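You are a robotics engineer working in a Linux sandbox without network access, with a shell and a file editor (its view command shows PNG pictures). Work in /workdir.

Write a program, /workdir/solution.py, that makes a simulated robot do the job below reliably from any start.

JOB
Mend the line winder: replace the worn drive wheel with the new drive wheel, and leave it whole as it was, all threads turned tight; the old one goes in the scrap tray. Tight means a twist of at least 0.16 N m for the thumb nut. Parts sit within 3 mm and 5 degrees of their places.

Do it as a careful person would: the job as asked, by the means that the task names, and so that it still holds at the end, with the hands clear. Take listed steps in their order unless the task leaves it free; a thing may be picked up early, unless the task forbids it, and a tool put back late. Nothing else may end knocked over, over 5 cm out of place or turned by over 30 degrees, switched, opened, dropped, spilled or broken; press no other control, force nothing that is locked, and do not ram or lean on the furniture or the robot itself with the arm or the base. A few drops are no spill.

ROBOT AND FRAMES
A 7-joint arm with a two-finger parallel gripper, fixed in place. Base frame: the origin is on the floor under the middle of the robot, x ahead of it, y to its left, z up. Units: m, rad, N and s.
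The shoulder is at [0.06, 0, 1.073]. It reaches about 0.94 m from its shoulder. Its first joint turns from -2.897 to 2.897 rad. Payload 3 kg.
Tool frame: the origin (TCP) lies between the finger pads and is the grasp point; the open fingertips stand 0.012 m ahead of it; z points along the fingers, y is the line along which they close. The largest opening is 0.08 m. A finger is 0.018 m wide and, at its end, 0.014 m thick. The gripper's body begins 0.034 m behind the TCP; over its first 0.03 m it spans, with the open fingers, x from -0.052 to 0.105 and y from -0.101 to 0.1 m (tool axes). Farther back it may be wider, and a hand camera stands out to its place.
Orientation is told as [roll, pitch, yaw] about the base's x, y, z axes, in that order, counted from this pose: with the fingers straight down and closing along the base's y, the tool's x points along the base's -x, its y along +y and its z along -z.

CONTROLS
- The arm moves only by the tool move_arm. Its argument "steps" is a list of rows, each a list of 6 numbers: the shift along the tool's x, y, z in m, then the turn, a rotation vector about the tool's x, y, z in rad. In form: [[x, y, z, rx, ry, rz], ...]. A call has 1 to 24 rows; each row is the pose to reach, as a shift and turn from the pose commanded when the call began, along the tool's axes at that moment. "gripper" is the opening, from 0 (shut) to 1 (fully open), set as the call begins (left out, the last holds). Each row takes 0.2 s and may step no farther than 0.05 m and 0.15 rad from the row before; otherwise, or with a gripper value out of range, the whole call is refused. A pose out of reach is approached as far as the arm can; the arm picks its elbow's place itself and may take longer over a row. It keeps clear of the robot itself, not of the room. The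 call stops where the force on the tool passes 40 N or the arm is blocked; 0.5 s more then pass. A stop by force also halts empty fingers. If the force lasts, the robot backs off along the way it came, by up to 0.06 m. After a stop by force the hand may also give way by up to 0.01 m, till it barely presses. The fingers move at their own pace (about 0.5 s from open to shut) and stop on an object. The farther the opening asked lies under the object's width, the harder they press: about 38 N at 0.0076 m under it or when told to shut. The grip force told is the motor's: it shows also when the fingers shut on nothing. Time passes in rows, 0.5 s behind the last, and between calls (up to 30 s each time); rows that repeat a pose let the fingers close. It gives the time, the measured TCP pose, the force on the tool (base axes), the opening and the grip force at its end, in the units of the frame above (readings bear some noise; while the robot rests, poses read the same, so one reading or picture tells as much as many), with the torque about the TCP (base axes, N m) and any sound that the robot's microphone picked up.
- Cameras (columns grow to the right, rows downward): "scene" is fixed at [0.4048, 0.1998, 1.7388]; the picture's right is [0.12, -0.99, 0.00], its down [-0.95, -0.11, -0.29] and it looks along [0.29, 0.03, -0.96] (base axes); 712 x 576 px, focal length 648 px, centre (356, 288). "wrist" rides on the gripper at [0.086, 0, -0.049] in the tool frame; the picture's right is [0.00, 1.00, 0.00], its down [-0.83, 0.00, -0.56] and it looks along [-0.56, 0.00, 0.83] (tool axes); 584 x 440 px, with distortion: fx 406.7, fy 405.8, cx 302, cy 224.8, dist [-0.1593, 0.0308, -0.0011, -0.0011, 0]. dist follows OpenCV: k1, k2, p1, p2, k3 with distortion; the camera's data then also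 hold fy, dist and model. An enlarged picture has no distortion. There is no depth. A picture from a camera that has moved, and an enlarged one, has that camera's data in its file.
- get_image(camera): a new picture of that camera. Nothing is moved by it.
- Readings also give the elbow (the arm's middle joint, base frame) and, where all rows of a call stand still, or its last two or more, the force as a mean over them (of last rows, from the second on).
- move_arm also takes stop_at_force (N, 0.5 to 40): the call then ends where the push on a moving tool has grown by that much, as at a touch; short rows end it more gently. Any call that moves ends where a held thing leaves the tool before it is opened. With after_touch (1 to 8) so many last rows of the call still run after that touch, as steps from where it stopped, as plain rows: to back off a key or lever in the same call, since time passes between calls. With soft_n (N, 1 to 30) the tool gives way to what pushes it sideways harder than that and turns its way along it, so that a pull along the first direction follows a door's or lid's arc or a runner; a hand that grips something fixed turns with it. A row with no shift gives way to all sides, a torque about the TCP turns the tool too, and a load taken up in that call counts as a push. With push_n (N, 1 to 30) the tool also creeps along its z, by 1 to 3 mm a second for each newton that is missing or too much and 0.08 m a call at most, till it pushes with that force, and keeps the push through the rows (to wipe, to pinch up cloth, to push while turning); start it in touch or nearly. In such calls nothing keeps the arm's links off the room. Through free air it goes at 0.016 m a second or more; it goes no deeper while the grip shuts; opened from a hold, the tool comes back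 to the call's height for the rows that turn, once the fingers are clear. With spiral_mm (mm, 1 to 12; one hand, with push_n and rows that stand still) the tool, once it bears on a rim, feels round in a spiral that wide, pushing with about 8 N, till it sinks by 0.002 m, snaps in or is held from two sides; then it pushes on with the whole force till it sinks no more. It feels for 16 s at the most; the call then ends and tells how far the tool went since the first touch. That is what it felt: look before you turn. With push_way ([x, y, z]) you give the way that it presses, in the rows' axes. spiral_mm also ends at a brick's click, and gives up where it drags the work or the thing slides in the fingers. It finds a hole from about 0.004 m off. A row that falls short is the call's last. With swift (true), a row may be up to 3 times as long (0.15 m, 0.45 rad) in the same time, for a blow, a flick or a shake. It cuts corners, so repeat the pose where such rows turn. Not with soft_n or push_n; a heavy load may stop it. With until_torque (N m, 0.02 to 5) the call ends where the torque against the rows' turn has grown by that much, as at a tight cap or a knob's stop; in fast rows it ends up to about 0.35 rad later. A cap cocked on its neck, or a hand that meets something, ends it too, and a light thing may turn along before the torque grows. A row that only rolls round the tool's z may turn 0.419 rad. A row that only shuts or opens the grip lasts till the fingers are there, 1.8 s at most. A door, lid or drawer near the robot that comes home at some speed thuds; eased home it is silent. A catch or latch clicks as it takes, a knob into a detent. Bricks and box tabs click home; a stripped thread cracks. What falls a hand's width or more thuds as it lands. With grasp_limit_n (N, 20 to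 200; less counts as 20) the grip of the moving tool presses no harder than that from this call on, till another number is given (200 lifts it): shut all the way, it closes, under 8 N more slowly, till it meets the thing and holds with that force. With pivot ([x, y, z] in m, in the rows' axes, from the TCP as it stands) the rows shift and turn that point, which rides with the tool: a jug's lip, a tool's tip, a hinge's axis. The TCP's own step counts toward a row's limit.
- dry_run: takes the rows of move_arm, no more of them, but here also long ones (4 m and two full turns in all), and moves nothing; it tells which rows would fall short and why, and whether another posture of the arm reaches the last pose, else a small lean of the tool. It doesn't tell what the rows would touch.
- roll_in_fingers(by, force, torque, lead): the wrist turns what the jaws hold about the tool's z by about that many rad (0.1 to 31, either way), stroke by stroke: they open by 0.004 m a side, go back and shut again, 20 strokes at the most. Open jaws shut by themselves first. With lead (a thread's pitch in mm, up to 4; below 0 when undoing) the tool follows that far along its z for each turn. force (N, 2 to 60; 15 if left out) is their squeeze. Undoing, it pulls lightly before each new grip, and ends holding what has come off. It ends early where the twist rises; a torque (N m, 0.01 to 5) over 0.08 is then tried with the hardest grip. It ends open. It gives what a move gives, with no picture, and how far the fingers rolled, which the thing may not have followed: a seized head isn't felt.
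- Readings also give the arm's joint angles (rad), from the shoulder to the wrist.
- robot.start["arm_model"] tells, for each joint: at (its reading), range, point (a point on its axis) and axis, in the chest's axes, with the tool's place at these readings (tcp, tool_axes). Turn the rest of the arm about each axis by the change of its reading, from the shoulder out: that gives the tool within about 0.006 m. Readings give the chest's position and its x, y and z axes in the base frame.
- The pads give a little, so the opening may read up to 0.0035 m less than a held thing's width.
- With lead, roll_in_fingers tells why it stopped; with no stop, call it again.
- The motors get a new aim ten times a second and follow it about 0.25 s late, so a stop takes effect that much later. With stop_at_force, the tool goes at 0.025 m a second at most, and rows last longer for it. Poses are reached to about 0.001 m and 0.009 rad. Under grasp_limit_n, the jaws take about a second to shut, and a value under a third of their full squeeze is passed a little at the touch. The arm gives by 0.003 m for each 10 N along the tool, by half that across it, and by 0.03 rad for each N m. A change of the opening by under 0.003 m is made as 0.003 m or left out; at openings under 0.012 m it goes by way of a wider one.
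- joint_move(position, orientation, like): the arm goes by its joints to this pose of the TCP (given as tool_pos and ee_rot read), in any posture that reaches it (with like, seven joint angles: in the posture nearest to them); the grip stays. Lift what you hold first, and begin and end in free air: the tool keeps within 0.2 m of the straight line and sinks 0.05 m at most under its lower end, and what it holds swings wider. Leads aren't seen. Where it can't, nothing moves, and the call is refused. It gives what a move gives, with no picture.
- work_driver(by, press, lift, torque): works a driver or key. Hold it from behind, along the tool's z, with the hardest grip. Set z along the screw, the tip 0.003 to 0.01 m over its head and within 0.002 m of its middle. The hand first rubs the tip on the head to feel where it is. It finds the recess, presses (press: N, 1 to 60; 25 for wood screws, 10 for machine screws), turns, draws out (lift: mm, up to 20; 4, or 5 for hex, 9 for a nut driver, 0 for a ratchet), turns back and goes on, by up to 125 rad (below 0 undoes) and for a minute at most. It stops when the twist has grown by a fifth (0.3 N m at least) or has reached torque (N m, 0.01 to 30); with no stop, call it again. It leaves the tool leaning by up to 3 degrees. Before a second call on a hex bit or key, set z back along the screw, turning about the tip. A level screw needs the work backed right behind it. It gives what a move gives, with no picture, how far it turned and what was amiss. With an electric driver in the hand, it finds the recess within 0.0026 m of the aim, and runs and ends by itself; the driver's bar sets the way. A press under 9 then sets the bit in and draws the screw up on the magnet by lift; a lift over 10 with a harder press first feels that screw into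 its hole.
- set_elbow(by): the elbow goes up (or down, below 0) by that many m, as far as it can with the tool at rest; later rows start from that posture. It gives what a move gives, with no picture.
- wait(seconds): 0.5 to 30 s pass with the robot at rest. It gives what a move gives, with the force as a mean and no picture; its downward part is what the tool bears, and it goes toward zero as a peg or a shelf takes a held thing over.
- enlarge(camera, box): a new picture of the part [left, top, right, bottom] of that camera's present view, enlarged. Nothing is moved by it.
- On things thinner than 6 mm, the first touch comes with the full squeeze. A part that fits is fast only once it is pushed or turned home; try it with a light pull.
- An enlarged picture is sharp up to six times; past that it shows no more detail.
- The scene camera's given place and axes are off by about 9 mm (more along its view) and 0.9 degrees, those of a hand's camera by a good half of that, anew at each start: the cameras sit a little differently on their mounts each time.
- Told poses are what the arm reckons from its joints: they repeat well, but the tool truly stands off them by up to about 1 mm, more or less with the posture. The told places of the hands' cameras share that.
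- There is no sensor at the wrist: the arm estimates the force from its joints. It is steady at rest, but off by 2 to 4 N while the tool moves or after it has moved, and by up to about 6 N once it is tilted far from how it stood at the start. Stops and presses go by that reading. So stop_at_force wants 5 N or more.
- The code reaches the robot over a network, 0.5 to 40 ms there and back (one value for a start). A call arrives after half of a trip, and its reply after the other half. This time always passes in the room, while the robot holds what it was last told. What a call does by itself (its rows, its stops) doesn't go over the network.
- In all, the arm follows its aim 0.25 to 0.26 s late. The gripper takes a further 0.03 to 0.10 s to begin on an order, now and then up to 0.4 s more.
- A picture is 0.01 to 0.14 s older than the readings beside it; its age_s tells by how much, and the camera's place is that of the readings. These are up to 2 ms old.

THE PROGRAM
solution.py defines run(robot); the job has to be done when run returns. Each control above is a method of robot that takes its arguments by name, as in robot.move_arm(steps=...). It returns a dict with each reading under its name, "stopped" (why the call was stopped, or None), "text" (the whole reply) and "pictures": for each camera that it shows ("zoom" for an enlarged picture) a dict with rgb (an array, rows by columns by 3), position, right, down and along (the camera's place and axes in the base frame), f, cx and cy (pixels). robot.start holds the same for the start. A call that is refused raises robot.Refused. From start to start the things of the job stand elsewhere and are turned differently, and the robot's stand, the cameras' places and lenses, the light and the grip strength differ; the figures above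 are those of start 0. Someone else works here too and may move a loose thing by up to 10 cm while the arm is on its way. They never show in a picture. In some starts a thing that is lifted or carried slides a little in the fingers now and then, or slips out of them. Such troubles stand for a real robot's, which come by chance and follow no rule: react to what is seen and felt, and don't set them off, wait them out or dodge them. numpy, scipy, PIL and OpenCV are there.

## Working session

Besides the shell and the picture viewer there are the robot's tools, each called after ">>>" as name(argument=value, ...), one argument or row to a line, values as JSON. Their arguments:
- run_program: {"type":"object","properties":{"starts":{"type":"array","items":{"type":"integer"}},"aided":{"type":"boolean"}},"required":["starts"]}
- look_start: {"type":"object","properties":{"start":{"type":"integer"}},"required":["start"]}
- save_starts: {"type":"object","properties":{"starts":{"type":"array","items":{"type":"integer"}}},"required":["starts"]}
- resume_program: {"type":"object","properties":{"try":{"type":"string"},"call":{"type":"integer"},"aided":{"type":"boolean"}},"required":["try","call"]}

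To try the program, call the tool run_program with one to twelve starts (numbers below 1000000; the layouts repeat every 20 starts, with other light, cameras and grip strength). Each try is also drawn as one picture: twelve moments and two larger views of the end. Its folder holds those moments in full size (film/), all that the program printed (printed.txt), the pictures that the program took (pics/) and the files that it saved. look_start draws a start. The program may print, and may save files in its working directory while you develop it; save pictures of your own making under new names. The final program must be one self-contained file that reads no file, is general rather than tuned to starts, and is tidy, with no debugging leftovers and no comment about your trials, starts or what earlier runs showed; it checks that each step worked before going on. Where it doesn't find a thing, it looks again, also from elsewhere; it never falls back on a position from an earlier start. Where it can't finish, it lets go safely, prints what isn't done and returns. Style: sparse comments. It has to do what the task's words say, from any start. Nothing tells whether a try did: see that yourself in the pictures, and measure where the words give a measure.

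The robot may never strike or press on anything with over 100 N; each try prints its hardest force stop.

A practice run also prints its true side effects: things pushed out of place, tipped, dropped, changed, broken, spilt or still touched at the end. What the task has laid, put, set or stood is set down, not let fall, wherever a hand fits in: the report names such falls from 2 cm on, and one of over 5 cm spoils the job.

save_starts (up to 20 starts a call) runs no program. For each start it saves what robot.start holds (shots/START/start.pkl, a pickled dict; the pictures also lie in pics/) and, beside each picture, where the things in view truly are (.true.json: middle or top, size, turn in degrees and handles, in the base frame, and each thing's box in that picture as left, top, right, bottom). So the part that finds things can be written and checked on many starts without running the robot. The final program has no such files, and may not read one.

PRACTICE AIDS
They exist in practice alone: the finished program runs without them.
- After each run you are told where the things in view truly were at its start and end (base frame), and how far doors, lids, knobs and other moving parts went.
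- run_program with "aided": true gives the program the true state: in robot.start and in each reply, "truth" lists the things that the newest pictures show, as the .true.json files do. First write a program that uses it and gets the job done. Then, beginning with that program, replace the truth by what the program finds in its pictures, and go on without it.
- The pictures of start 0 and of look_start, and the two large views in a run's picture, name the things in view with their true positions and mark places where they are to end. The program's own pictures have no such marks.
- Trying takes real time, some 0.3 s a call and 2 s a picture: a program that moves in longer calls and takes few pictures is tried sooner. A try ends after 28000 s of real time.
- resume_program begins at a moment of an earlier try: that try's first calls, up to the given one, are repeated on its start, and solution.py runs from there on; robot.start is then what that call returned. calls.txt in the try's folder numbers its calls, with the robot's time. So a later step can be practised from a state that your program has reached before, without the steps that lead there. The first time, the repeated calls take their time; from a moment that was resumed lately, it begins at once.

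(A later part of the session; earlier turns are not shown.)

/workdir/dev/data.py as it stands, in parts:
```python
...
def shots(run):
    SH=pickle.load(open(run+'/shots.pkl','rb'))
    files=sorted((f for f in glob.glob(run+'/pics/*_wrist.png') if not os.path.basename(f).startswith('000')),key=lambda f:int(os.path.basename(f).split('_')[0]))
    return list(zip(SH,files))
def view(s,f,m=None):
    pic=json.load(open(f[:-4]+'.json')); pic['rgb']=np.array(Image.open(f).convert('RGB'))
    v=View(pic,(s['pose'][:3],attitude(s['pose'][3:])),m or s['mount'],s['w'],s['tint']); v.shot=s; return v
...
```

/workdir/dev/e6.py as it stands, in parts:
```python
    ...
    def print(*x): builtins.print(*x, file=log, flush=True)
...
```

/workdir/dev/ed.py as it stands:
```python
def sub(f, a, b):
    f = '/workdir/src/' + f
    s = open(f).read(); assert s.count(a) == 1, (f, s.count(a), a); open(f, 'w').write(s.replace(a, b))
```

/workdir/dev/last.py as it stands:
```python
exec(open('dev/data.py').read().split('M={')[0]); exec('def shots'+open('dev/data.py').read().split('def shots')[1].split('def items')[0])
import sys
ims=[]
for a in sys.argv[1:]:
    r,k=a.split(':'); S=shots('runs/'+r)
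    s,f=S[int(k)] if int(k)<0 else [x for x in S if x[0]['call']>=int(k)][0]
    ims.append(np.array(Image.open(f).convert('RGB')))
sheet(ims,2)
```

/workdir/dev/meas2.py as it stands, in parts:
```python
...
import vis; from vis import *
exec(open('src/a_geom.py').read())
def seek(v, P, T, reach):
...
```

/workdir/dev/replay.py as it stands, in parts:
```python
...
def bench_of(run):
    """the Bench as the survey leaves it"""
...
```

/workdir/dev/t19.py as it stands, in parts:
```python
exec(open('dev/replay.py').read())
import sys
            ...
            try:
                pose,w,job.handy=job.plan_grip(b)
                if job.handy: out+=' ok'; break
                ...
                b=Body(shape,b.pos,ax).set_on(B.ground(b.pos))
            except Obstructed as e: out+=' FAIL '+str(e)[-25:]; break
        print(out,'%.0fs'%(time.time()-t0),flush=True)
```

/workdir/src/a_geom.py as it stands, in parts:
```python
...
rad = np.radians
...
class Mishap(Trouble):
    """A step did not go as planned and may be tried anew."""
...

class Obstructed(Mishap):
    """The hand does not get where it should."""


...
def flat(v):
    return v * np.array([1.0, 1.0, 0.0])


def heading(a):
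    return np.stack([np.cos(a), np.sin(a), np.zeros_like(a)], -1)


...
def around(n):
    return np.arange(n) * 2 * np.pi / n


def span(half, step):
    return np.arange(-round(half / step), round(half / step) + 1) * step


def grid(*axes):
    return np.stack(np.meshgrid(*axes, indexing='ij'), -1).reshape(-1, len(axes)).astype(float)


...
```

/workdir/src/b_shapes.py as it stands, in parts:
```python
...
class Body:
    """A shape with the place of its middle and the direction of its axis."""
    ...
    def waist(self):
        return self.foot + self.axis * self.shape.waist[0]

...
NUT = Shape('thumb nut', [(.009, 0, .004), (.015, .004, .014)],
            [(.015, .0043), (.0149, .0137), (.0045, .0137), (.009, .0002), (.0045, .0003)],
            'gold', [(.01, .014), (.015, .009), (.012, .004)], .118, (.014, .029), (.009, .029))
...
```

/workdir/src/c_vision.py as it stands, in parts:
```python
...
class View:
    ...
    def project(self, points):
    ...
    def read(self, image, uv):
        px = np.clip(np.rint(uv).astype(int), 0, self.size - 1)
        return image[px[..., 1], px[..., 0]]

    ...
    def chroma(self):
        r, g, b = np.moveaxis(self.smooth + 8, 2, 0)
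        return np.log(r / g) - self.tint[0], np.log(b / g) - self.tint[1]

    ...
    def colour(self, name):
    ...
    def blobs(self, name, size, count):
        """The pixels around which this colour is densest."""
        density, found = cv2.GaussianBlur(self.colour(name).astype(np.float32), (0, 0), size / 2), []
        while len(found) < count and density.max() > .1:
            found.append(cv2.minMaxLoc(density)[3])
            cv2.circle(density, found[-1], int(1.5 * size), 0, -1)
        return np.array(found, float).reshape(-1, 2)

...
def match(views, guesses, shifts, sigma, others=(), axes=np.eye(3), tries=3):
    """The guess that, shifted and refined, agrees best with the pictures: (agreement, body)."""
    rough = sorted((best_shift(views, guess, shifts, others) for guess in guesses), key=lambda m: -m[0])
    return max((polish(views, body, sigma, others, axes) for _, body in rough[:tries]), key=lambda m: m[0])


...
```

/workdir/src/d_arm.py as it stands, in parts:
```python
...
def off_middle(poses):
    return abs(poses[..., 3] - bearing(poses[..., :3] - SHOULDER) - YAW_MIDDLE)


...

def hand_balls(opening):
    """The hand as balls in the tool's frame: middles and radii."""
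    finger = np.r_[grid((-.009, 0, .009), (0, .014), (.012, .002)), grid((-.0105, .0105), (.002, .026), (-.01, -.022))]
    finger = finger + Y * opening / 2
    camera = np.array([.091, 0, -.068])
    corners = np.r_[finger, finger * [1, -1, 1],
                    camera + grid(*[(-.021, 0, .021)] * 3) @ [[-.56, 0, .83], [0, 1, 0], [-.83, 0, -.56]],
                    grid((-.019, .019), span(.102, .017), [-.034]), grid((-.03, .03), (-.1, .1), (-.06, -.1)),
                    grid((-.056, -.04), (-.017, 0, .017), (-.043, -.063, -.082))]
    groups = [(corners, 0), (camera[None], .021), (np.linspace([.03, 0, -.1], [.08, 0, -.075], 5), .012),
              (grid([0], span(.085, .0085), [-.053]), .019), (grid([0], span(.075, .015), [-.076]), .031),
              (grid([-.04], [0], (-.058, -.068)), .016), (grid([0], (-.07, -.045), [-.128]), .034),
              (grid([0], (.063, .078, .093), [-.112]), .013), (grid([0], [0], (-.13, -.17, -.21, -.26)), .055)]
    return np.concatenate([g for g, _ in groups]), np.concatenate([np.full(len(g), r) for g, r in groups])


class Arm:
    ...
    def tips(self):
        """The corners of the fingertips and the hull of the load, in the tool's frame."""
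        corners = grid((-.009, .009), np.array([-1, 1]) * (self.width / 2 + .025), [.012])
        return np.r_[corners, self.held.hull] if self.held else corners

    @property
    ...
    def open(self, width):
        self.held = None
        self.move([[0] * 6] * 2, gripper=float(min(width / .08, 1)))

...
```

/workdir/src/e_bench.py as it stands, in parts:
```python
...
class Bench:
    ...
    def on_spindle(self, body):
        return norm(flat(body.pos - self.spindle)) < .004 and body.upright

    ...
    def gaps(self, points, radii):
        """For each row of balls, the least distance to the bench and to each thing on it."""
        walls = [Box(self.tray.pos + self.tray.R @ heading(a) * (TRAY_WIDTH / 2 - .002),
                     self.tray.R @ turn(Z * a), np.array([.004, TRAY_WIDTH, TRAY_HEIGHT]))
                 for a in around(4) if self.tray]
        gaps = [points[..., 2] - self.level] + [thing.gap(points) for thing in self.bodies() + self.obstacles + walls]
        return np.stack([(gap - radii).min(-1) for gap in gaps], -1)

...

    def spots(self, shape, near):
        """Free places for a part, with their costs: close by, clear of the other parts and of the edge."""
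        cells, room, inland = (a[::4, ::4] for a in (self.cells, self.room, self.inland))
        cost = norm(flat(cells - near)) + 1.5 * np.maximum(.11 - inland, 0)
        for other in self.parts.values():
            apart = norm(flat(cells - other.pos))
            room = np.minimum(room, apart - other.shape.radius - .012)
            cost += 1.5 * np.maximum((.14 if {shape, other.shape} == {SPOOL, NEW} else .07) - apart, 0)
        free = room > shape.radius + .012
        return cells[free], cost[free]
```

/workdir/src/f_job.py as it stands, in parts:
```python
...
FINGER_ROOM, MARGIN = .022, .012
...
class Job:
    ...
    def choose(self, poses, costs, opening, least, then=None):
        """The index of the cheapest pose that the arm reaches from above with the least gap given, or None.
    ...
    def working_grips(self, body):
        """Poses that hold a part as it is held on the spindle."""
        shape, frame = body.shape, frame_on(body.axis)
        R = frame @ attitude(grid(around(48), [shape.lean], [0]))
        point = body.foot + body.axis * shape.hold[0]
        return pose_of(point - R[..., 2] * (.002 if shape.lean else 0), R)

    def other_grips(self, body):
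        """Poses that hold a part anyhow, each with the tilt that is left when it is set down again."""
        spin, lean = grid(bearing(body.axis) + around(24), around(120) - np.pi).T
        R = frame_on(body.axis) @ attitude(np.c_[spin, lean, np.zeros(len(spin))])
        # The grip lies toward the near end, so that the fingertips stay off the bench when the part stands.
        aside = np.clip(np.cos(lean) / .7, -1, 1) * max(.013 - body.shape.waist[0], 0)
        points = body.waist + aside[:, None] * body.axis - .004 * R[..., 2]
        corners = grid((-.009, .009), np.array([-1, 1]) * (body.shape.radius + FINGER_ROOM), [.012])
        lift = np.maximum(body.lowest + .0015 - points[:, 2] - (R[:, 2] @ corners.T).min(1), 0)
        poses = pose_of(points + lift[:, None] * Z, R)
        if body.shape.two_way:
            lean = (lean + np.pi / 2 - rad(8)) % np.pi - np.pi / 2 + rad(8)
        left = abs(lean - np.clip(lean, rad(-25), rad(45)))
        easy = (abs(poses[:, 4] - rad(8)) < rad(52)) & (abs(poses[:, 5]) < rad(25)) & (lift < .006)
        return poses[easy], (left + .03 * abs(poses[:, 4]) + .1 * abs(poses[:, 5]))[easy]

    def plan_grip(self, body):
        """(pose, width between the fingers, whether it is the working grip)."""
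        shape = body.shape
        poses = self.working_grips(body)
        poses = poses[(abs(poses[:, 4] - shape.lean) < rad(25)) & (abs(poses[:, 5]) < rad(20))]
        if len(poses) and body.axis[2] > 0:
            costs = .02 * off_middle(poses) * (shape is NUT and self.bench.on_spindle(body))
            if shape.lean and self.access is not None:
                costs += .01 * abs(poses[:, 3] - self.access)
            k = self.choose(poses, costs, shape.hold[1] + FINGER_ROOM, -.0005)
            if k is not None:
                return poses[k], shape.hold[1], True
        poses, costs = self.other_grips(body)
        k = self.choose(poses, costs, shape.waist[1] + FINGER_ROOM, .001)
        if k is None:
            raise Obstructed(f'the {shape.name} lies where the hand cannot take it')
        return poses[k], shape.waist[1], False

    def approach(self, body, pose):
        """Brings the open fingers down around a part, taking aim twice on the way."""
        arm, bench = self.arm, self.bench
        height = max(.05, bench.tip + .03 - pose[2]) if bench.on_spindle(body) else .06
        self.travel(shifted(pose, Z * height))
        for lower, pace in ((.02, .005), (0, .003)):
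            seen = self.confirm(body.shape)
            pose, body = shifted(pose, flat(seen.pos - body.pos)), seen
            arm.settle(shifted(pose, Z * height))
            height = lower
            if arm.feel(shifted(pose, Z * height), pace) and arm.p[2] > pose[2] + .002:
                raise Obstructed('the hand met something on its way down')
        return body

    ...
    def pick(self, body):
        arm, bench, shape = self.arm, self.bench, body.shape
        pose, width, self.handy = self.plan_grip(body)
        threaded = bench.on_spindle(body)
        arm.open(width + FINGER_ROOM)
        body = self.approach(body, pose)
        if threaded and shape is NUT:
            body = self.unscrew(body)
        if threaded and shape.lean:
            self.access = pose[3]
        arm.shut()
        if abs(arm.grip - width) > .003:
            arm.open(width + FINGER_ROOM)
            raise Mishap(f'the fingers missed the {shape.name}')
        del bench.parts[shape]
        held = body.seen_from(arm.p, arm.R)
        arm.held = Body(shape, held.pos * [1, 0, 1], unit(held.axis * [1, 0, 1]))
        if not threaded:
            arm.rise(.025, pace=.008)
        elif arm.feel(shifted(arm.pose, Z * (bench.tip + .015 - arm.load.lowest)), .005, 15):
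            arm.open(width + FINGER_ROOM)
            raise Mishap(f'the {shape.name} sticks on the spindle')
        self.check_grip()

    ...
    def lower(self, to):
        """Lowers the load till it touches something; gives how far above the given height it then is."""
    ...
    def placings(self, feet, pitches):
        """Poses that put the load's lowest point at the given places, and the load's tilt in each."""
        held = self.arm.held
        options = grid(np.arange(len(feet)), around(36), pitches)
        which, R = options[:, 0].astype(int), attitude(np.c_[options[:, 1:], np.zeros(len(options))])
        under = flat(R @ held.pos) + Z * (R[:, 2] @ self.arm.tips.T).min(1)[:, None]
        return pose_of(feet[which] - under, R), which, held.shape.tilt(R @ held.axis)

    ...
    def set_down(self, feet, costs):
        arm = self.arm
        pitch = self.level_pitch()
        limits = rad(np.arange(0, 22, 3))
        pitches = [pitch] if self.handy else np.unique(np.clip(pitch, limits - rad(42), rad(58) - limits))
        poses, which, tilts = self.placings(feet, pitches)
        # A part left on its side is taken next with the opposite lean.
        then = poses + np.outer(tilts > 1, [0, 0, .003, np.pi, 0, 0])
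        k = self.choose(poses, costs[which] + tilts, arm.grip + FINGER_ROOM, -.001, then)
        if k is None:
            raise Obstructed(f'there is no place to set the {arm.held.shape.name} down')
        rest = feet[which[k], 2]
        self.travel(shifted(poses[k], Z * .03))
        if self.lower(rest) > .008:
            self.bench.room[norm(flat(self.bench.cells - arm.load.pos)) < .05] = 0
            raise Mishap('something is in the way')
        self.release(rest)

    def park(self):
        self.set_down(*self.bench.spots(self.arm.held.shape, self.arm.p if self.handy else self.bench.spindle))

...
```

```bash
cd /workdir; grep TORQUE runs/015*/log.txt; cat > dev/lq <<'E'
#!/bin/bash
# condensed log
dev/lg $1 ${2:-0} ${3:-99999} ${4:-150} | grep -v -E "match ->|^ *[0-9]+ #[0-9]+ +(search|examine|Q5|back_off) [a-z\[]|search ->|back_off|TOUCH|roll_in|INVERT|candidates|pick [a-z]"
E
chmod +x dev/lq; dev/lq 015_start140 240 700 | head -64; echo; dev/lq 015_start142 240 420 | head -30
```

```text
runs/015_start144/log.txt:  977 #410  TORQUE grip 35.3 0.005:0.40:-52.0 0.010:0.46:-52.0 0.028:0.42:-52.0 0.038:0.33:-52.0 0.056:0.32:-52.0 0.063:0.25:-52.0 0.078:0.31:-52.0 0.089:0.17:-52.0 0.101:0.20:-52.0 0.110:0.25:-52.0 0.127:0.39:-52.0 0.141:0.19:-52.0 0.150:0.13:-52.0 0.161:0.20:-52.0 0.176:0.18:-52.0 0.187:0.24:-52.0 0.197:0.23:-52.0 0.208:0.14:-52.0 0.227:0.14:-52.0 0.239:0.03:-52.0 0.251:0.01:-52.0 0.265:0.03:-52.0 0.278:-0.03:-52.0 0.286:-0.02:-52.0 0.304:0.07:-52.0 0.314:0.05:-52.0
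  255 #38  park
  266 #43    lower -> 0.0015
  268 #47    plan_grip -> ([0.768 0.202 0.760 2.094 -0.524 0.000], 0.0290, False)
  283 #60  park
  303 #66    lower -> -0.0016
  314 #77    examine -> (0.6932, thumb [0.6627 0.1793 0.7544] tilt 90 err[-0.3 1.3 0.4] tt 90)
  314 #78    plan_grip -> ([0.661 0.181 0.758 -0.703 -0.524 0.000], 0.0290, False)
  329 #91  park
  345 #97    lower -> -0.0014
  358 #108    examine -> (0.6406, thumb [0.7815 0.2172 0.7464] tilt 180 err[-0.5 1.2 -0.6] tt 180)
  371 #117    examine -> (0.6354, thumb [0.7815 0.2172 0.7464] tilt 180 err[-0.5 1.2 -0.6] tt 180)
  371 #118    plan_grip -> ([0.782 0.215 0.756 1.833 -0.524 0.000], 0.0290, False)
  385 #126  pick RAISED Mishap the thumb nut is not where it was
  401 #137    examine -> (0.7481, thumb [0.7381 0.1786 0.7464] tilt 180 err[0.1 1.6 -0.6] tt 180)
  401 #138    plan_grip -> ([0.740 0.177 0.756 2.356 -0.524 0.000], 0.0290, False)
  418 #151  park
  434 #156    lower -> -0.0010
  445 #167    examine -> (0.7246, thumb [0.6932 0.1594 0.7544] tilt 90 err[0.2 1.4 -0.6] tt 90)
  445 #168    plan_grip -> ([0.699 0.155 0.758 2.453 -0.524 0.000], 0.0290, False)
  459 #180  park
  484 #187    lower -> -0.0003
  486 #191    plan_grip -> ([0.893 0.114 0.756 -0.262 -0.524 -0.000], 0.0470, False)
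  505 #205  park
  516 #210    lower -> 0.0003
  532 #221    examine -> (0.5920, new [0.7417 0.2976 0.7799] tilt 177 err[66.7 119.6 15.9] tt 90)
  539 #227    examine -> (0.7244, new [0.6744 0.1794 0.7634] tilt 90 err[-0.6 1.4 -0.6] tt 90)
  539 #228    plan_grip -> ([0.666 0.187 0.767 -0.691 -0.628 0.000], 0.0470, False)
  556 #241  park
  567 #248    lower -> 0.0097
  567 #248  park RAISED Mishap something is in the way
  567 #248  invert mishap something is in the way
  569 #249  park
  575 #255    lower -> 0.0098
  575 #255  park RAISED Mishap something is in the way
  575 #255  invert mishap something is in the way
  577 #256  park
  598 #264    lower -> 0.0095
  598 #264  park RAISED Mishap something is in the way
  598 #264  invert mishap something is in the way
  600 #265  park
  600 #266    DRY row 8, 9, 10, 11 (row 8: joint 6 at its end (1 is at the shoulder); short by 0.024 m and 0.0 rad; another posture of the arm reaches
  600 #267    DRY row 7, 8, 9, 10, 11 (row 7: joint 6 at its end (1 is at the shoulder); short by 0.029 m and 0.017 rad; another posture of the arm re
  614 #275    lower -> 0.0093
  614 #275  park RAISED Mishap something is in the way
  614 #275  invert mishap something is in the way
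  616 #276  park
  628 #284    lower -> 0.0095
  628 #284  park RAISED Mishap something is in the way
  630 #285  park
  638 #292    lower -> 0.0093
  638 #292  park RAISED Mishap something is in the way
  640 #293  park
  654 #301    lower -> 0.0094
  654 #301  park RAISED Mishap something is in the way
  656 #302  park
  672 #310    lower -> 0.0093
  672 #310  park RAISED Mishap something is in the way
  674 #311  park
  681 #317    lower -> 0.0095
  681 #317  park RAISED Mishap something is in the way
  683 #318  park
  696 #325    lower -> 0.0091
  696 #325  park RAISED Mishap something is in the way
  698 #326  park

  246 #41  park
  258 #47    lower -> 0.0000
  260 #51    plan_grip -> ([0.795 0.115 0.761 1.047 -0.524 0.000], 0.0290, False)
  275 #63  park
  281 #65    ! move_arm [0.7951, 0.1153, 0.8259] [0.0, -0.386, 1.053] F [-0.9, -0.8, -0.3] w 0.0 ['stopped in row 5: the held thing left the tool
  281 #65  park RAISED Slipped the thumb nut slipped from the fingers
  281 #65  invert mishap the thumb nut slipped from the fingers
  308 #81    examine -> (0.8451, thumb [0.7963 0.1169 0.7471] tilt 0 err[0.3 -0.1 0.1] tt 0)
  308 #82    plan_grip -> ([0.795 0.115 0.761 1.047 -0.524 0.000], 0.0290, False)
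  326 #95  park
  334 #97    ! move_arm [0.7451, 0.1125, 0.8274] [-0.002, 0.002, 1.742] F [-1.0, 0.9, -0.9] w 0.0 ['stopped in row 15: the held thing left the tool
  334 #97  park RAISED Slipped the thumb nut slipped from the fingers
  334 #97  invert mishap the thumb nut slipped from the fingers
  356 #113    examine -> (0.8353, thumb [0.7596 0.1078 0.7471] tilt 0 err[0.6 -0.2 0.1] tt 0)
  356 #114    plan_grip -> ([0.760 0.106 0.761 1.571 -0.524 0.000], 0.0290, False)
  374 #127  park
  379 #129    ! move_arm [0.7593, 0.1043, 0.8273] [-0.005, -0.359, 1.564] F [-0.8, 0.3, -0.3] w 0.0 ['stopped in row 5: the held thing left the tool
  379 #129  park RAISED Slipped the thumb nut slipped from the fingers
  379 #129  invert mishap the thumb nut slipped from the fingers
  403 #145    examine -> (0.8447, thumb [0.7603 0.1071 0.7471] tilt 0 err[0.3 0.1 0.1] tt 0)
  403 #146    plan_grip -> ([0.760 0.105 0.761 1.571 -0.524 0.000], 0.0290, False)
  419 #157  park
```

```bash
cd /workdir; dev/lq 015_start143 240 420 200| head -28; echo; dev/lq 015_start145 300 560 200 | head -44; echo;  dev/lg 015_start142 419 520 200 | grep -v "match ->" | cut -c1-150 | head -24
```

```text
  243 #38  park
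  256 #44    lower -> -0.0006
  258 #48    plan_grip -> ([0.345 0.482 0.759 2.356 -0.524 0.000], 0.0290, False)
  273 #61  park
  292 #68    lower -> 0.0038
  304 #79    examine -> (0.6746, thumb [0.3474 0.4563 0.7539] tilt 90 err[0.4 -0.7 -1.1] tt 90)
  304 #80    plan_grip -> ([0.350 0.457 0.757 3.326 -0.524 0.000], 0.0290, False)
  320 #93  park
  349 #100    lower -> -0.0023
  361 #111    examine -> (0.7021, thumb [0.3873 0.5260 0.7459] tilt 180 err[0.3 -2.0 -1.1] tt 180)
  372 #120    examine -> (0.7064, thumb [0.3874 0.5259 0.7459] tilt 180 err[0.4 -2.1 -1.1] tt 180)
  372 #121    plan_grip -> ([0.389 0.525 0.755 2.618 -0.524 0.000], 0.0290, False)
  394 #135  park
  415 #141    lower -> 0.0007

  307 #68    lower -> -0.0028
  319 #79    examine -> (0.6481, thumb [0.6387 0.1025 0.7554] tilt 90 err[-0.3 0.5 0.4] tt 90)
  319 #80    plan_grip -> ([0.642 0.102 0.759 2.969 -0.524 0.000], 0.0290, False)
  335 #93  park
  356 #97    ! move_arm [0.6959, 0.1298, 0.862] [-0.002, 0.0, -1.157] F [0.3, -2.1, 0.1] w 0.0 ['heard: thud', 'stopped in row 8: the held thing left the tool
  356 #97  park RAISED Slipped the thumb nut slipped from the fingers
  356 #97  invert mishap the thumb nut slipped from the fingers
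  367 #107    examine -> (0.7745, thumb [0.7071 0.1090 0.7474] tilt 180 err[0.1 -0.0 0.4] tt 180)
  378 #116    examine -> (0.7687, thumb [0.7072 0.1092 0.7474] tilt 180 err[0.2 0.2 0.4] tt 180)
  378 #117    plan_grip -> ([0.707 0.107 0.757 1.309 -0.524 -0.000], 0.0290, False)
  398 #130  park
  418 #136    lower -> -0.0020
  429 #147    examine -> (0.7074, thumb [0.6382 0.1022 0.7554] tilt 90 err[0.2 0.2 0.4] tt 90)
  429 #148    plan_grip -> ([0.647 0.101 0.758 -0.181 0.890 0.000], 0.0290, False)
  450 #160  park
  466 #162    ! move_arm [0.6644, 0.1102, 0.8381] [-0.005, 0.002, 0.433] F [0.1, -2.2, 2.0] w 0.0 ['stopped in row 18: the held thing left the tool
  466 #162  park RAISED Slipped the thumb nut slipped from the fingers
  480 #173    examine -> (0.7584, thumb [0.5863 0.0909 0.7474] tilt 180 err[0.3 -0.1 0.4] tt 180)
  480 #174    plan_grip -> ([0.584 0.091 0.757 -0.262 -0.524 -0.000], 0.0290, False)
  497 #187  park
  505 #189    ! move_arm [0.619, 0.0957, 0.7898] [0.002, 0.249, -0.31] F [-1.4, -1.4, 1.2] w 0.0 ['stopped in row 9: the held thing left the tool
  505 #189  park RAISED Slipped the thumb nut slipped from the fingers
  514 #199    examine -> (0.7487, thumb [0.5865 0.1003 0.7474] tilt 180 err[0.5 0.3 0.4] tt 180)
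  514 #200    plan_grip -> ([0.585 0.100 0.757 0.000 -0.524 -0.000], 0.0290, False)
  531 #213  park
  548 #218    lower -> 0.0008
  559 #229    examine -> (0.7281, thumb [0.6433 0.1108 0.7554] tilt 90 err[0.3 -0.2 0.4] tt 90)
  559 #229    plan_grip RAISED Obstructed the thumb nut lies where the hand cannot take it
  559 #229  pick RAISED Obstructed the thumb nut lies where the hand cannot take it

  419 #157  park
  432 #161    ! move_arm [0.7192, 0.1118, 0.7626] [-0.002, 0.906, 2.085] F [-3.3, 0.7, -0.3] w 0.028 ["stopped in row 5: TOUCH
  433 #162    ! move_arm [0.7192, 0.1119, 0.7626] [-0.002, 0.906, 2.085] F [-2.5, -0.1, 0.0] w 0.028 ["stopped in row 3: TOUCH
  433 #163    lower -> -0.0108
  436 #165  search thumb nut
  439 #168    candidates -> ((0.0898, thumb [0.8097 0.2297 0.8663] tilt 0 err[85.7 127.7 111.3] tt 90), (0.0471, thumb [0.9950 0.0428 0.7550] tilt 93 
  443 #171    candidates -> ((0.1060, thumb [0.8610 -0.0740 0.7552] tilt 80 err[137.0 -176.0 0.2] tt 90), (0.0578, thumb [1.1164 0.0577 0.7551] tilt 9
  448 #174    candidates -> ((0.2551, thumb [0.6623 0.1039 0.7553] tilt 96 err[-61.7 1.9 0.3] tt 90), (0.2335, thumb [0.6305 0.1359 0.7557] tilt 96 er
  448 #174    examine thumb [0.6623 0.1039 0.7553] tilt 96 err[-61.7 1.9 0.3] tt 90
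  455 #180    examine -> (0.2083, thumb [0.6574 0.1057 0.7302] tilt 86 err[-66.6 3.7 -24.8] tt 90)
  459 #183    candidates -> ((0.0952, thumb [0.8095 0.2289 0.8641] tilt 0 err[85.5 126.9 109.1] tt 90), (0.0477, thumb [1.0568 0.1394 0.7550] tilt 92 
  463 #186    candidates -> ((0.5005, thumb [0.8402 -0.0602 0.7550] tilt 79 err[116.2 -162.2 0.0] tt 90), (0.4230, thumb [0.8231 -0.0433 0.7551] tilt 
  463 #186    examine thumb [0.8402 -0.0602 0.7550] tilt 79 err[116.2 -162.2 0.0] tt 90
  472 #192    examine -> (0.2883, thumb [0.8341 -0.0592 0.7515] tilt 61 err[110.1 -161.2 -3.5] tt 90)
  472 #192    examine thumb [0.8231 -0.0433 0.7551] tilt 79 err[99.1 -145.3 0.1] tt 90
  480 #198    examine -> (0.2811, thumb [0.8321 -0.0473 0.7370] tilt 72 err[108.1 -149.3 -18.0] tt 90)
  489 #202    candidates -> ((0.2231, thumb [0.5486 0.2168 0.7551] tilt 87 err[-175.4 114.8 0.1] tt 90), (0.0712, thumb [0.5723 0.2205 0.7551] tilt 92
  489 #203    candidates -> ((0.0000, thumb [0.8094 0.2295 0.8651] tilt 0 err[85.4 127.5 110.1] tt 90))
  494 #206    candidates -> ((0.4381, thumb [0.8296 -0.0446 0.7551] tilt 94 err[105.6 -146.6 0.1] tt 90), (0.0192, thumb [0.9202 0.0410 0.7550] tilt 8
  494 #206    examine thumb [0.8296 -0.0446 0.7551] tilt 94 err[105.6 -146.6 0.1] tt 90
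  500 #212    examine -> (0.2786, thumb [0.8345 -0.0497 0.7370] tilt 74 err[110.5 -151.7 -18.0] tt 90)
  500 #212  search RAISED Trouble the thumb nut was not found
  500 #212  withdraw
  504 #213  END
```

```bash
cd /workdir; dev/lq 015_start143 415 450 250| head -8; python dev/last.py 015_start142:168 015_start142:174 015_start143:150 015_start145:229; python - <<'E'
import cv2
a=cv2.imread('/workdir/pics/a.png'); cv2.imwrite('/workdir/pics/a.png',cv2.resize(a,None,fx=.85,fy=.85,interpolation=cv2.INTER_AREA))
E
```

```text
  415 #141    lower -> 0.0007
  427 #152    examine -> (0.7172, thumb [0.3311 0.4745 0.7539] tilt 90 err[0.1 -1.5 -1.1] tt 90)
  427 #152    plan_grip RAISED Obstructed the thumb nut lies where the hand cannot take it
  427 #152  pick RAISED Obstructed the thumb nut lies where the hand cannot take it
  438 #162    examine -> (0.6923, thumb [0.3314 0.4745 0.7539] tilt 90 err[0.4 -1.5 -1.1] tt 90)
  438 #162    plan_grip RAISED Obstructed the thumb nut lies where the hand cannot take it
  438 #162  pick RAISED Obstructed the thumb nut lies where the hand cannot take it
  450 #172    examine -> (0.7358, thumb [0.3315 0.4742 0.7539] tilt 90 err[0.5 -1.8 -1.1] tt 90)
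```

View /workdir/pics/a.png

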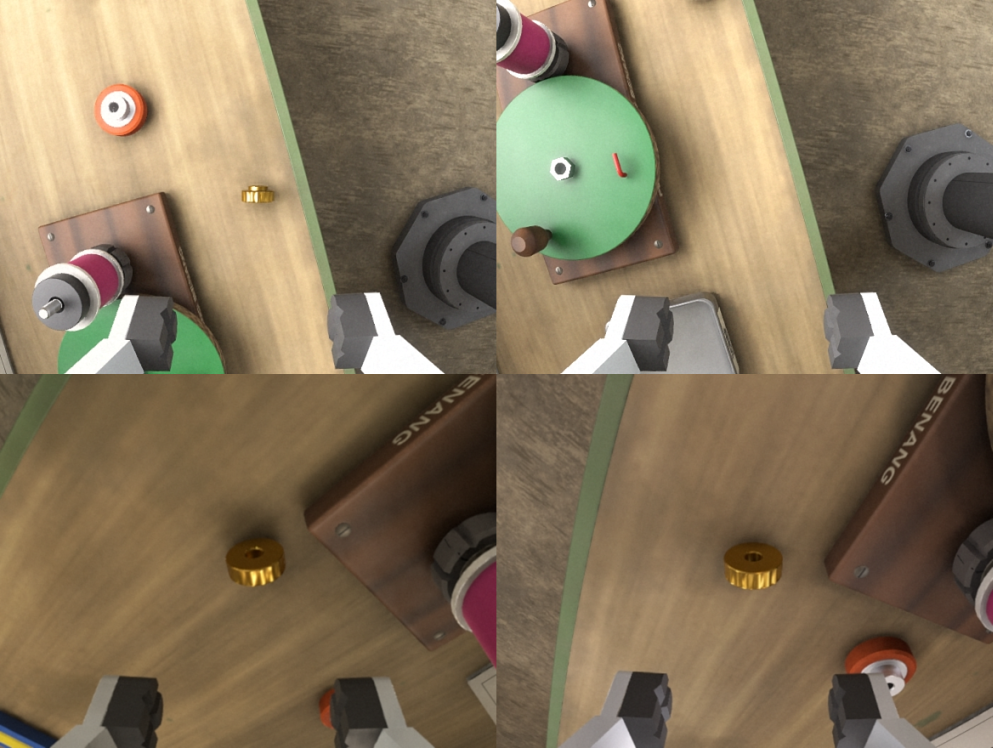

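```bash
cd /workdir; cat > dev/t18.py <<'E'
exec(open('dev/replay.py').read())
for run,call in (('runs/015_start142',168),):
    job=bench_of(run); B=job.bench
    h,f=[x for x in shots(run) if x[0]['call']>=call][0]; v=view(h,f)
    size=v.f[0]*NUT.radius/(v.eye[2]-B.level); c=np.array(h['truth']['thumb nut']['centre']); uv=v.project(c)
    print(v.colour('gold').sum(), size, v.blobs('gold',size,40), uv, 'front',B.front-B.spindle@B.back, (c-B.spindle)@B.back)
    x,y=uv.astype(int); print(v.colour('gold')[y-12:y+13:2,x-20:x+21:2].astype(int))
    r,b=v.chroma(); print(r[y,x-16:x+17:4],b[y,x-16:x+17:4],v.smooth[y,x-16:x+17:4].max(1))
    print(match([v],[Body(NUT,c,heading(a)) for a in around(12)],grid(span(.004,.001),span(.004,.001),[0]),[.003,.003,.001,.1,.1,.1])[0])
E
python dev/t18.py
```

```text
27613 18.47706584077686 [[  0.   0.]
 [ 17.  21.]
 [ 42.  51.]
 [ 44.  78.]
 [  0.  42.]
 [ 34.   0.]
 [ 43. 105.]
 [ 63.  34.]
 [176.  21.]
 [ 68.  91.]
 [ 18.  64.]
 [ 67.  62.]
 [ 44. 132.]
 [159.   0.]
 [136.  18.]
 [179.  48.]
 [242.   0.]
 [ 61.   7.]
 [193.   0.]
 [ 69. 118.]
 [ 19.  91.]
 [138.  45.]
 [266.  13.]
 [210.  21.]
 [241.  27.]
 [ 85. 140.]
 [ 45. 159.]
 [187.  74.]
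 [ 88.  45.]
 [208. 132.]
 [276.  39.]
 [ 91.  76.]
 [ 19. 119.]
 [ 94. 166.]
 [115.   1.]
 [199. 106.]
 [141.  72.]
 [ 86.  18.]
 [307. 229.]
 [ 48. 186.]] [303.7739 227.1097] front -0.2049999999968546 -0.15066505592811685
[[0 0 0 0 0 0 0 0 0 0 0 0 0 0 0 0 0 0 0 0 0]
 [0 0 0 0 0 0 0 0 0 0 0 0 0 0 0 0 0 0 0 0 0]
 [0 0 0 0 0 1 1 0 0 0 1 1 1 1 1 0 0 0 0 0 0]
 [0 0 0 0 0 1 0 1 1 1 1 1 1 1 1 1 0 0 0 0 0]
 [0 0 0 0 0 1 1 0 1 0 1 1 1 1 1 1 0 0 0 0 0]
 [0 1 1 1 0 1 1 1 1 0 1 1 1 1 1 1 1 1 1 1 0]
 [0 1 1 1 1 0 1 0 1 1 0 1 1 1 1 1 1 1 1 1 0]
 [0 1 1 1 1 1 1 0 0 1 0 1 1 1 1 1 1 1 1 1 0]
 [0 1 1 1 1 1 1 0 0 1 0 1 1 1 1 1 1 1 1 1 0]
 [0 1 1 1 1 1 1 0 0 1 0 1 1 1 1 1 1 1 1 1 0]
 [0 1 1 1 1 1 1 0 0 1 0 1 1 1 1 1 1 1 1 1 0]
 [0 0 0 0 0 0 0 1 1 0 1 1 1 1 1 1 1 1 0 0 0]
 [0 0 0 0 0 0 0 0 0 0 0 0 0 0 0 0 0 0 0 0 0]]
[0.3028 0.074  0.0884 0.1818 0.1768 0.2555 0.2897 0.2692 0.2601] [-0.8545 -0.2925 -0.344  -0.6122 -0.4583 -0.8281 -0.9535 -0.8829 -0.8129] [193.0831 248.7855 247.7308 212.5541 178.9608 188.603  145.7916 144.4844 132.5755]
0.7581521346343595
```

```bash
cd /workdir; cat > /tmp/e.py <<'E'
exec(open('/workdir/dev/ed.py').read())
sub('c_vision.py','''        """The pixels around which this colour is densest."""
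        density, found = cv2.GaussianBlur(self.colour(name).astype(np.float32), (0, 0), size / 2), []
''','''        """The pixels at which this colour is denser than farther out, the most marked first."""
        near, far = (cv2.GaussianBlur(self.colour(name).astype(np.float32), (0, 0), k * size) for k in (.5, 1.5))
        density, found = near - far, []
''')
sub('c_vision.py','density.max() > .1:','density.max() > .07:')
sub('f_job.py','''        # The grip lies toward the near end, so that the fingertips stay off the bench when the part stands.
        aside = np.clip(np.cos(lean) / .7, -1, 1) * max(.013 - body.shape.waist[0], 0)
        points = body.waist + aside[:, None] * body.axis - .004 * R[..., 2]
        corners = grid((-.009, .009), np.array([-1, 1]) * (body.shape.radius + FINGER_ROOM), [.012])
        lift = np.maximum(body.lowest + .0015 - points[:, 2] - (R[:, 2] @ corners.T).min(1), 0)
''','''        points = body.waist - .002 * R[..., 2]
        lift = np.maximum(body.lowest + .0012 - points[:, 2] - (R[:, 2] @ fingertips(opening).T).min(1), 0)
''')
sub('f_job.py','(lift < .006)','(lift < .011)')
sub('f_job.py','def other_grips(self, body):','def other_grips(self, body, opening):')
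sub('d_arm.py','''def hand_balls(''','''def fingertips(opening):
    return grid((-.009, .009), np.array([-1, 1]) * (opening / 2 + .014), [.012])


def hand_balls(''')
sub('d_arm.py','''        corners = grid((-.009, .009), np.array([-1, 1]) * (self.width / 2 + .025), [.012])
        return np.r_[corners, self.held.hull] if self.held else corners
''','''        return np.r_[fingertips(self.width), self.held.hull] if self.held else fingertips(self.width)
''')
s=open('/workdir/src/f_job.py').read()
a=s.index('    def plan_grip'); b=s.index('    def approach')
s=s[:a]+'''    def plan_grip(self, body):
        """(pose, width of the part there, opening, whether it is the working grip)."""
        shape = body.shape
        poses = self.working_grips(body)
        poses = poses[(abs(poses[:, 4] - shape.lean) < rad(25)) & (abs(poses[:, 5]) < rad(20))]
        costs = .02 * off_middle(poses) * (shape is NUT and self.bench.on_spindle(body))
        if shape.lean and self.access is not None:
            costs += .01 * abs(poses[:, 3] - self.access)
        for room in (FINGER_ROOM, .008):
            width = shape.hold[1]
            if body.axis[2] > 0 and (k := self.choose(poses, costs, width + room, -.0005)) is not None:
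                return poses[k], width, width + room, True
            width = shape.waist[1]
            others, tilts = self.other_grips(body, width + room)
            if (k := self.choose(others, tilts, width + room, 0)) is not None:
                return others[k], width, width + room, False
        raise Cramped(f'the {shape.name} lies where the hand cannot take it')

'''+s[b:]
open('/workdir/src/f_job.py','w').write(s)
sub('f_job.py','''        pose, width, self.handy = self.plan_grip(body)
        threaded = bench.on_spindle(body)
        arm.open(width + FINGER_ROOM)
''','''        pose, width, opening, self.handy = self.plan_grip(body)
        threaded = bench.on_spindle(body)
        arm.open(opening)
''')
sub('f_job.py','''            arm.open(width + FINGER_ROOM)
            raise Mishap(f'the fingers missed''','''            arm.open(opening)
            raise Mishap(f'the fingers missed''')
sub('f_job.py','''            arm.open(width + FINGER_ROOM)
            raise Mishap(f'the {shape.name} sticks''','''            arm.open(opening)
            raise Mishap(f'the {shape.name} sticks''')
sub('a_geom.py','''class Obstructed(Mishap):''','''class Cramped(Mishap):
    """There is no room to grip a part."""


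class Obstructed(Mishap):''')
sub('f_job.py','''        limits = rad(np.arange(0, 22, 3))
        pitches = [pitch] if self.handy else np.unique(np.clip(pitch, limits - rad(42), rad(58) - limits))
''','''        pitches = [pitch]
        if not self.handy:
            pitches = rad(np.arange(-42, 59, 2))
            clear = self.gaps(self.placings(flat(arm.p)[None] + Z * self.bench.level, pitches)[0][:len(pitches)], arm.grip)
            pitches = pitches[clear[:, 0] > -.001]
            pitches = np.unique(np.clip(pitch, pitches[[0, 2]], pitches[[-1, -3]]))
''')
sub('f_job.py','''        self.set_down(*self.bench.spots(self.arm.held.shape, self.arm.p if self.handy else self.bench.spindle))''',
'''        self.set_down(*self.bench.spots(self.arm.held.shape, self.arm.p, .012 if self.handy else .03))''')
sub('e_bench.py','def spots(self, shape, near):','def spots(self, shape, near, spare):')
sub('e_bench.py','room > shape.radius + .012\n        return','room > shape.radius + spare\n        return')
sub('f_job.py','if self.lower(rest) > .008:','if self.lower(rest) > .012:')
E
python /tmp/e.py; sed -i 's/pose,w,job.handy=job.plan_grip(b)/pose,w,op,job.handy=job.plan_grip(b); out+="*"*(op<w+.01)/; s/except Obstructed as e/except Mishap as e/' dev/t19.py
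ulimit -v 3500000; export OMP_NUM_THREADS=1; (python dev/t19.py 0 > /tmp/o0 2>&1 & python dev/t19.py 1 > /tmp/o1 2>&1; wait); cat /tmp/o0 /tmp/o1 | sort -k2,2 -k6,6n | grep -v " 0 ok [0-9]*s" | grep -v "(.*>.*) 0 ok"
```

```text
107 clam u-0.20 v0.08 r0.92:   0 FAIL e the hand cannot take it 0s
109 clam u-0.13 v0.07 r0.80:   0 (-9>-9) 0 (-9>-9) 0 (-9>-9) 0 (-9>-9) 0 (-9>-9) 0 2s
109 clam u0.04 v0.04 r0.69:   0 FAIL e the hand cannot take it 2s
110 clam u-0.00 v-0.04 r0.57:   0 (-42>-32) 10 ok 1s
114 clam u0.04 v0.10 r0.74:   0 FAIL e the hand cannot take it 1s
115 clam u-0.01 v0.05 r0.80:   0 FAIL e the hand cannot take it 1s
107 clam u0.03 v-0.09 r0.65:  90 FAIL e the hand cannot take it 1s
108 clam u-0.15 v0.11 r0.82:  90 (-20>50) 19 ok 1s
109 clam u-0.11 v0.00 r0.74:  90 (-20>50) 19 ok 1s
110 clam u0.06 v-0.09 r0.50:  90 FAIL e the hand cannot take it 1s
111 clam u-0.02 v-0.13 r0.61:  90 (-33>50) 7 ok 1s
114 clam u-0.07 v-0.11 r0.62:  90 (-32>50) 7 ok 0s
115 clam u-0.08 v-0.11 r0.74:  90 (-33>50) 7 ok 0s
107 new  u-0.10 v-0.01 r0.79:  90 (-14>52) 23 ok 0s
108 new  u-0.18 v0.03 r0.77:  90 (-32>50) 7 ok 0s
109 new  u-0.02 v-0.06 r0.63:  90 (40>-30) 18 ok 0s
110 new  u-0.18 v-0.07 r0.65:  90 (57>-30) 3 ok 0s
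111 new  u-0.15 v0.04 r0.82:  90 (-12>52) 26 ok 0s
112 new  u-0.08 v-0.01 r0.75:  90 (-3>-36) 57 ok 0s
114 new  u-0.15 v-0.03 r0.73:  90 (57>-30) 3 ok 0s
115 new  u-0.13 v-0.03 r0.82:  90 (-24>50) 16 ok 0s
107 new  u-0.16 v0.05 r0.87: 180 (48>-32) 100 (-30>50) 10 ok 1s
108 new  u-0.19 v0.00 r0.75: 180 (-30>58) 92 (-36>50) 4 ok 1s
109 new  u-0.13 v-0.10 r0.67: 180 (-30>58) 92 (-36>50) 4 ok 1s
110 new  u-0.09 v0.01 r0.66: 180 (-30>58) 92 (-36>50) 4 ok 1s
111 new  u-0.16 v-0.11 r0.71: 180 (-30>58) 92 (57>-30) 3 ok 1s
112 new  u0.04 v-0.12 r0.59: 180 (-30>58) 92 (57>-30) 3 ok 1s
114 new  u-0.01 v-0.12 r0.58: 180 (-30>58) 92 (-36>50) 4 ok 1s
115 new  u-0.08 v-0.13 r0.72: 180 (-30>54) 96 (51>-30) 6 ok 1s
109 thum u0.01 v0.06 r0.72:   0 (-18>-18) 0 (-18>-18) 0 (-18>-18) 0 (-18>-18) 0 (-18>-18) 0 3s
111 thum u0.02 v0.04 r0.75:   0 FAIL e the hand cannot take it 1s
115 thum u0.02 v0.04 r0.78:   0 FAIL e the hand cannot take it 1s
107 thum u-0.19 v0.07 r0.91:  90 FAIL e the hand cannot take it 0s
108 thum u-0.19 v0.06 r0.80:  90 (-32>50) 7 ok 1s
109 thum u0.10 v0.11 r0.74:  90 (-12>50) 28 ok 1s
110 thum u0.11 v-0.09 r0.48:  90 FAIL e the hand cannot take it 1s
111 thum u0.03 v-0.09 r0.63:  90 FAIL e the hand cannot take it 1s
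112 thum u-0.14 v-0.03 r0.76:  90 (-18>50) 22 ok 1s
114 thum u-0.16 v-0.03 r0.74:  90 (-12>50) 28 ok 1s
115 thum u-0.15 v0.05 r0.89:  90 FAIL e the hand cannot take it 0s
107 thum u0.00 v-0.06 r0.68: 180 (-42>50) 88 (-26>50) 13 ok 1s
108 thum u-0.04 v0.11 r0.76: 180 (-12>54) 114 (-30>52) 98 (-32>50) 7 ok 2s
109 thum u0.10 v-0.10 r0.54: 180 (-30>52) 98 (51>-30) 6 ok 2s
110 thum u-0.13 v0.03 r0.70: 180 (-30>52) 98 (-30>50) 10 ok 1s
111 thum u-0.12 v-0.09 r0.70: 180 (-30>52) 98 (-26>50) 13 ok 1s
112 thum u0.07 v-0.10 r0.60: 180 (-30>52) 98 (51>-30) 6 ok 2s
114 thum u-0.08 v-0.03 r0.70: 180 (-30>52) 98 (-32>50) 7 ok 1s
115 thum u0.10 v-0.09 r0.62: 180 (-30>52) 98 (51>-30) 6 ok 1s
107 woun u-0.00 v0.12 r0.85:   0 (24>24) 0 (24>24) 0 (24>24) 0 (24>24) 0 (24>24) 0 2s
109 woun u0.08 v0.09 r0.72:   0 (3>3) 0 (3>3) 0 (3>3) 0 (3>3) 0 (3>3) 0 2s
112 woun u-0.11 v0.07 r0.83:   0 (-15>-15) 0 (-15>-15) 0 (-15>-15) 0 (-15>-15) 0 (-15>-15) 0 2s
115 woun u-0.17 v0.11 r0.95:   0 FAIL e the hand cannot take it 0s
107 woun u-0.05 v0.06 r0.82:  90 (-14>58) 17 ok 0s
108 woun u-0.17 v0.08 r0.81:  90 (-21>58) 11 ok 0s
109 woun u-0.09 v0.12 r0.82:  90 (-20>58) 11 ok 1s
112 woun u-0.18 v0.11 r0.90:  90 FAIL e the hand cannot take it 0s
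114 woun u-0.04 v0.09 r0.78:  90 (0>-42) 48 (-12>-12) 0 (-12>-12) 0 (-12>-12) 0 (-12>-12) 0 2s
```

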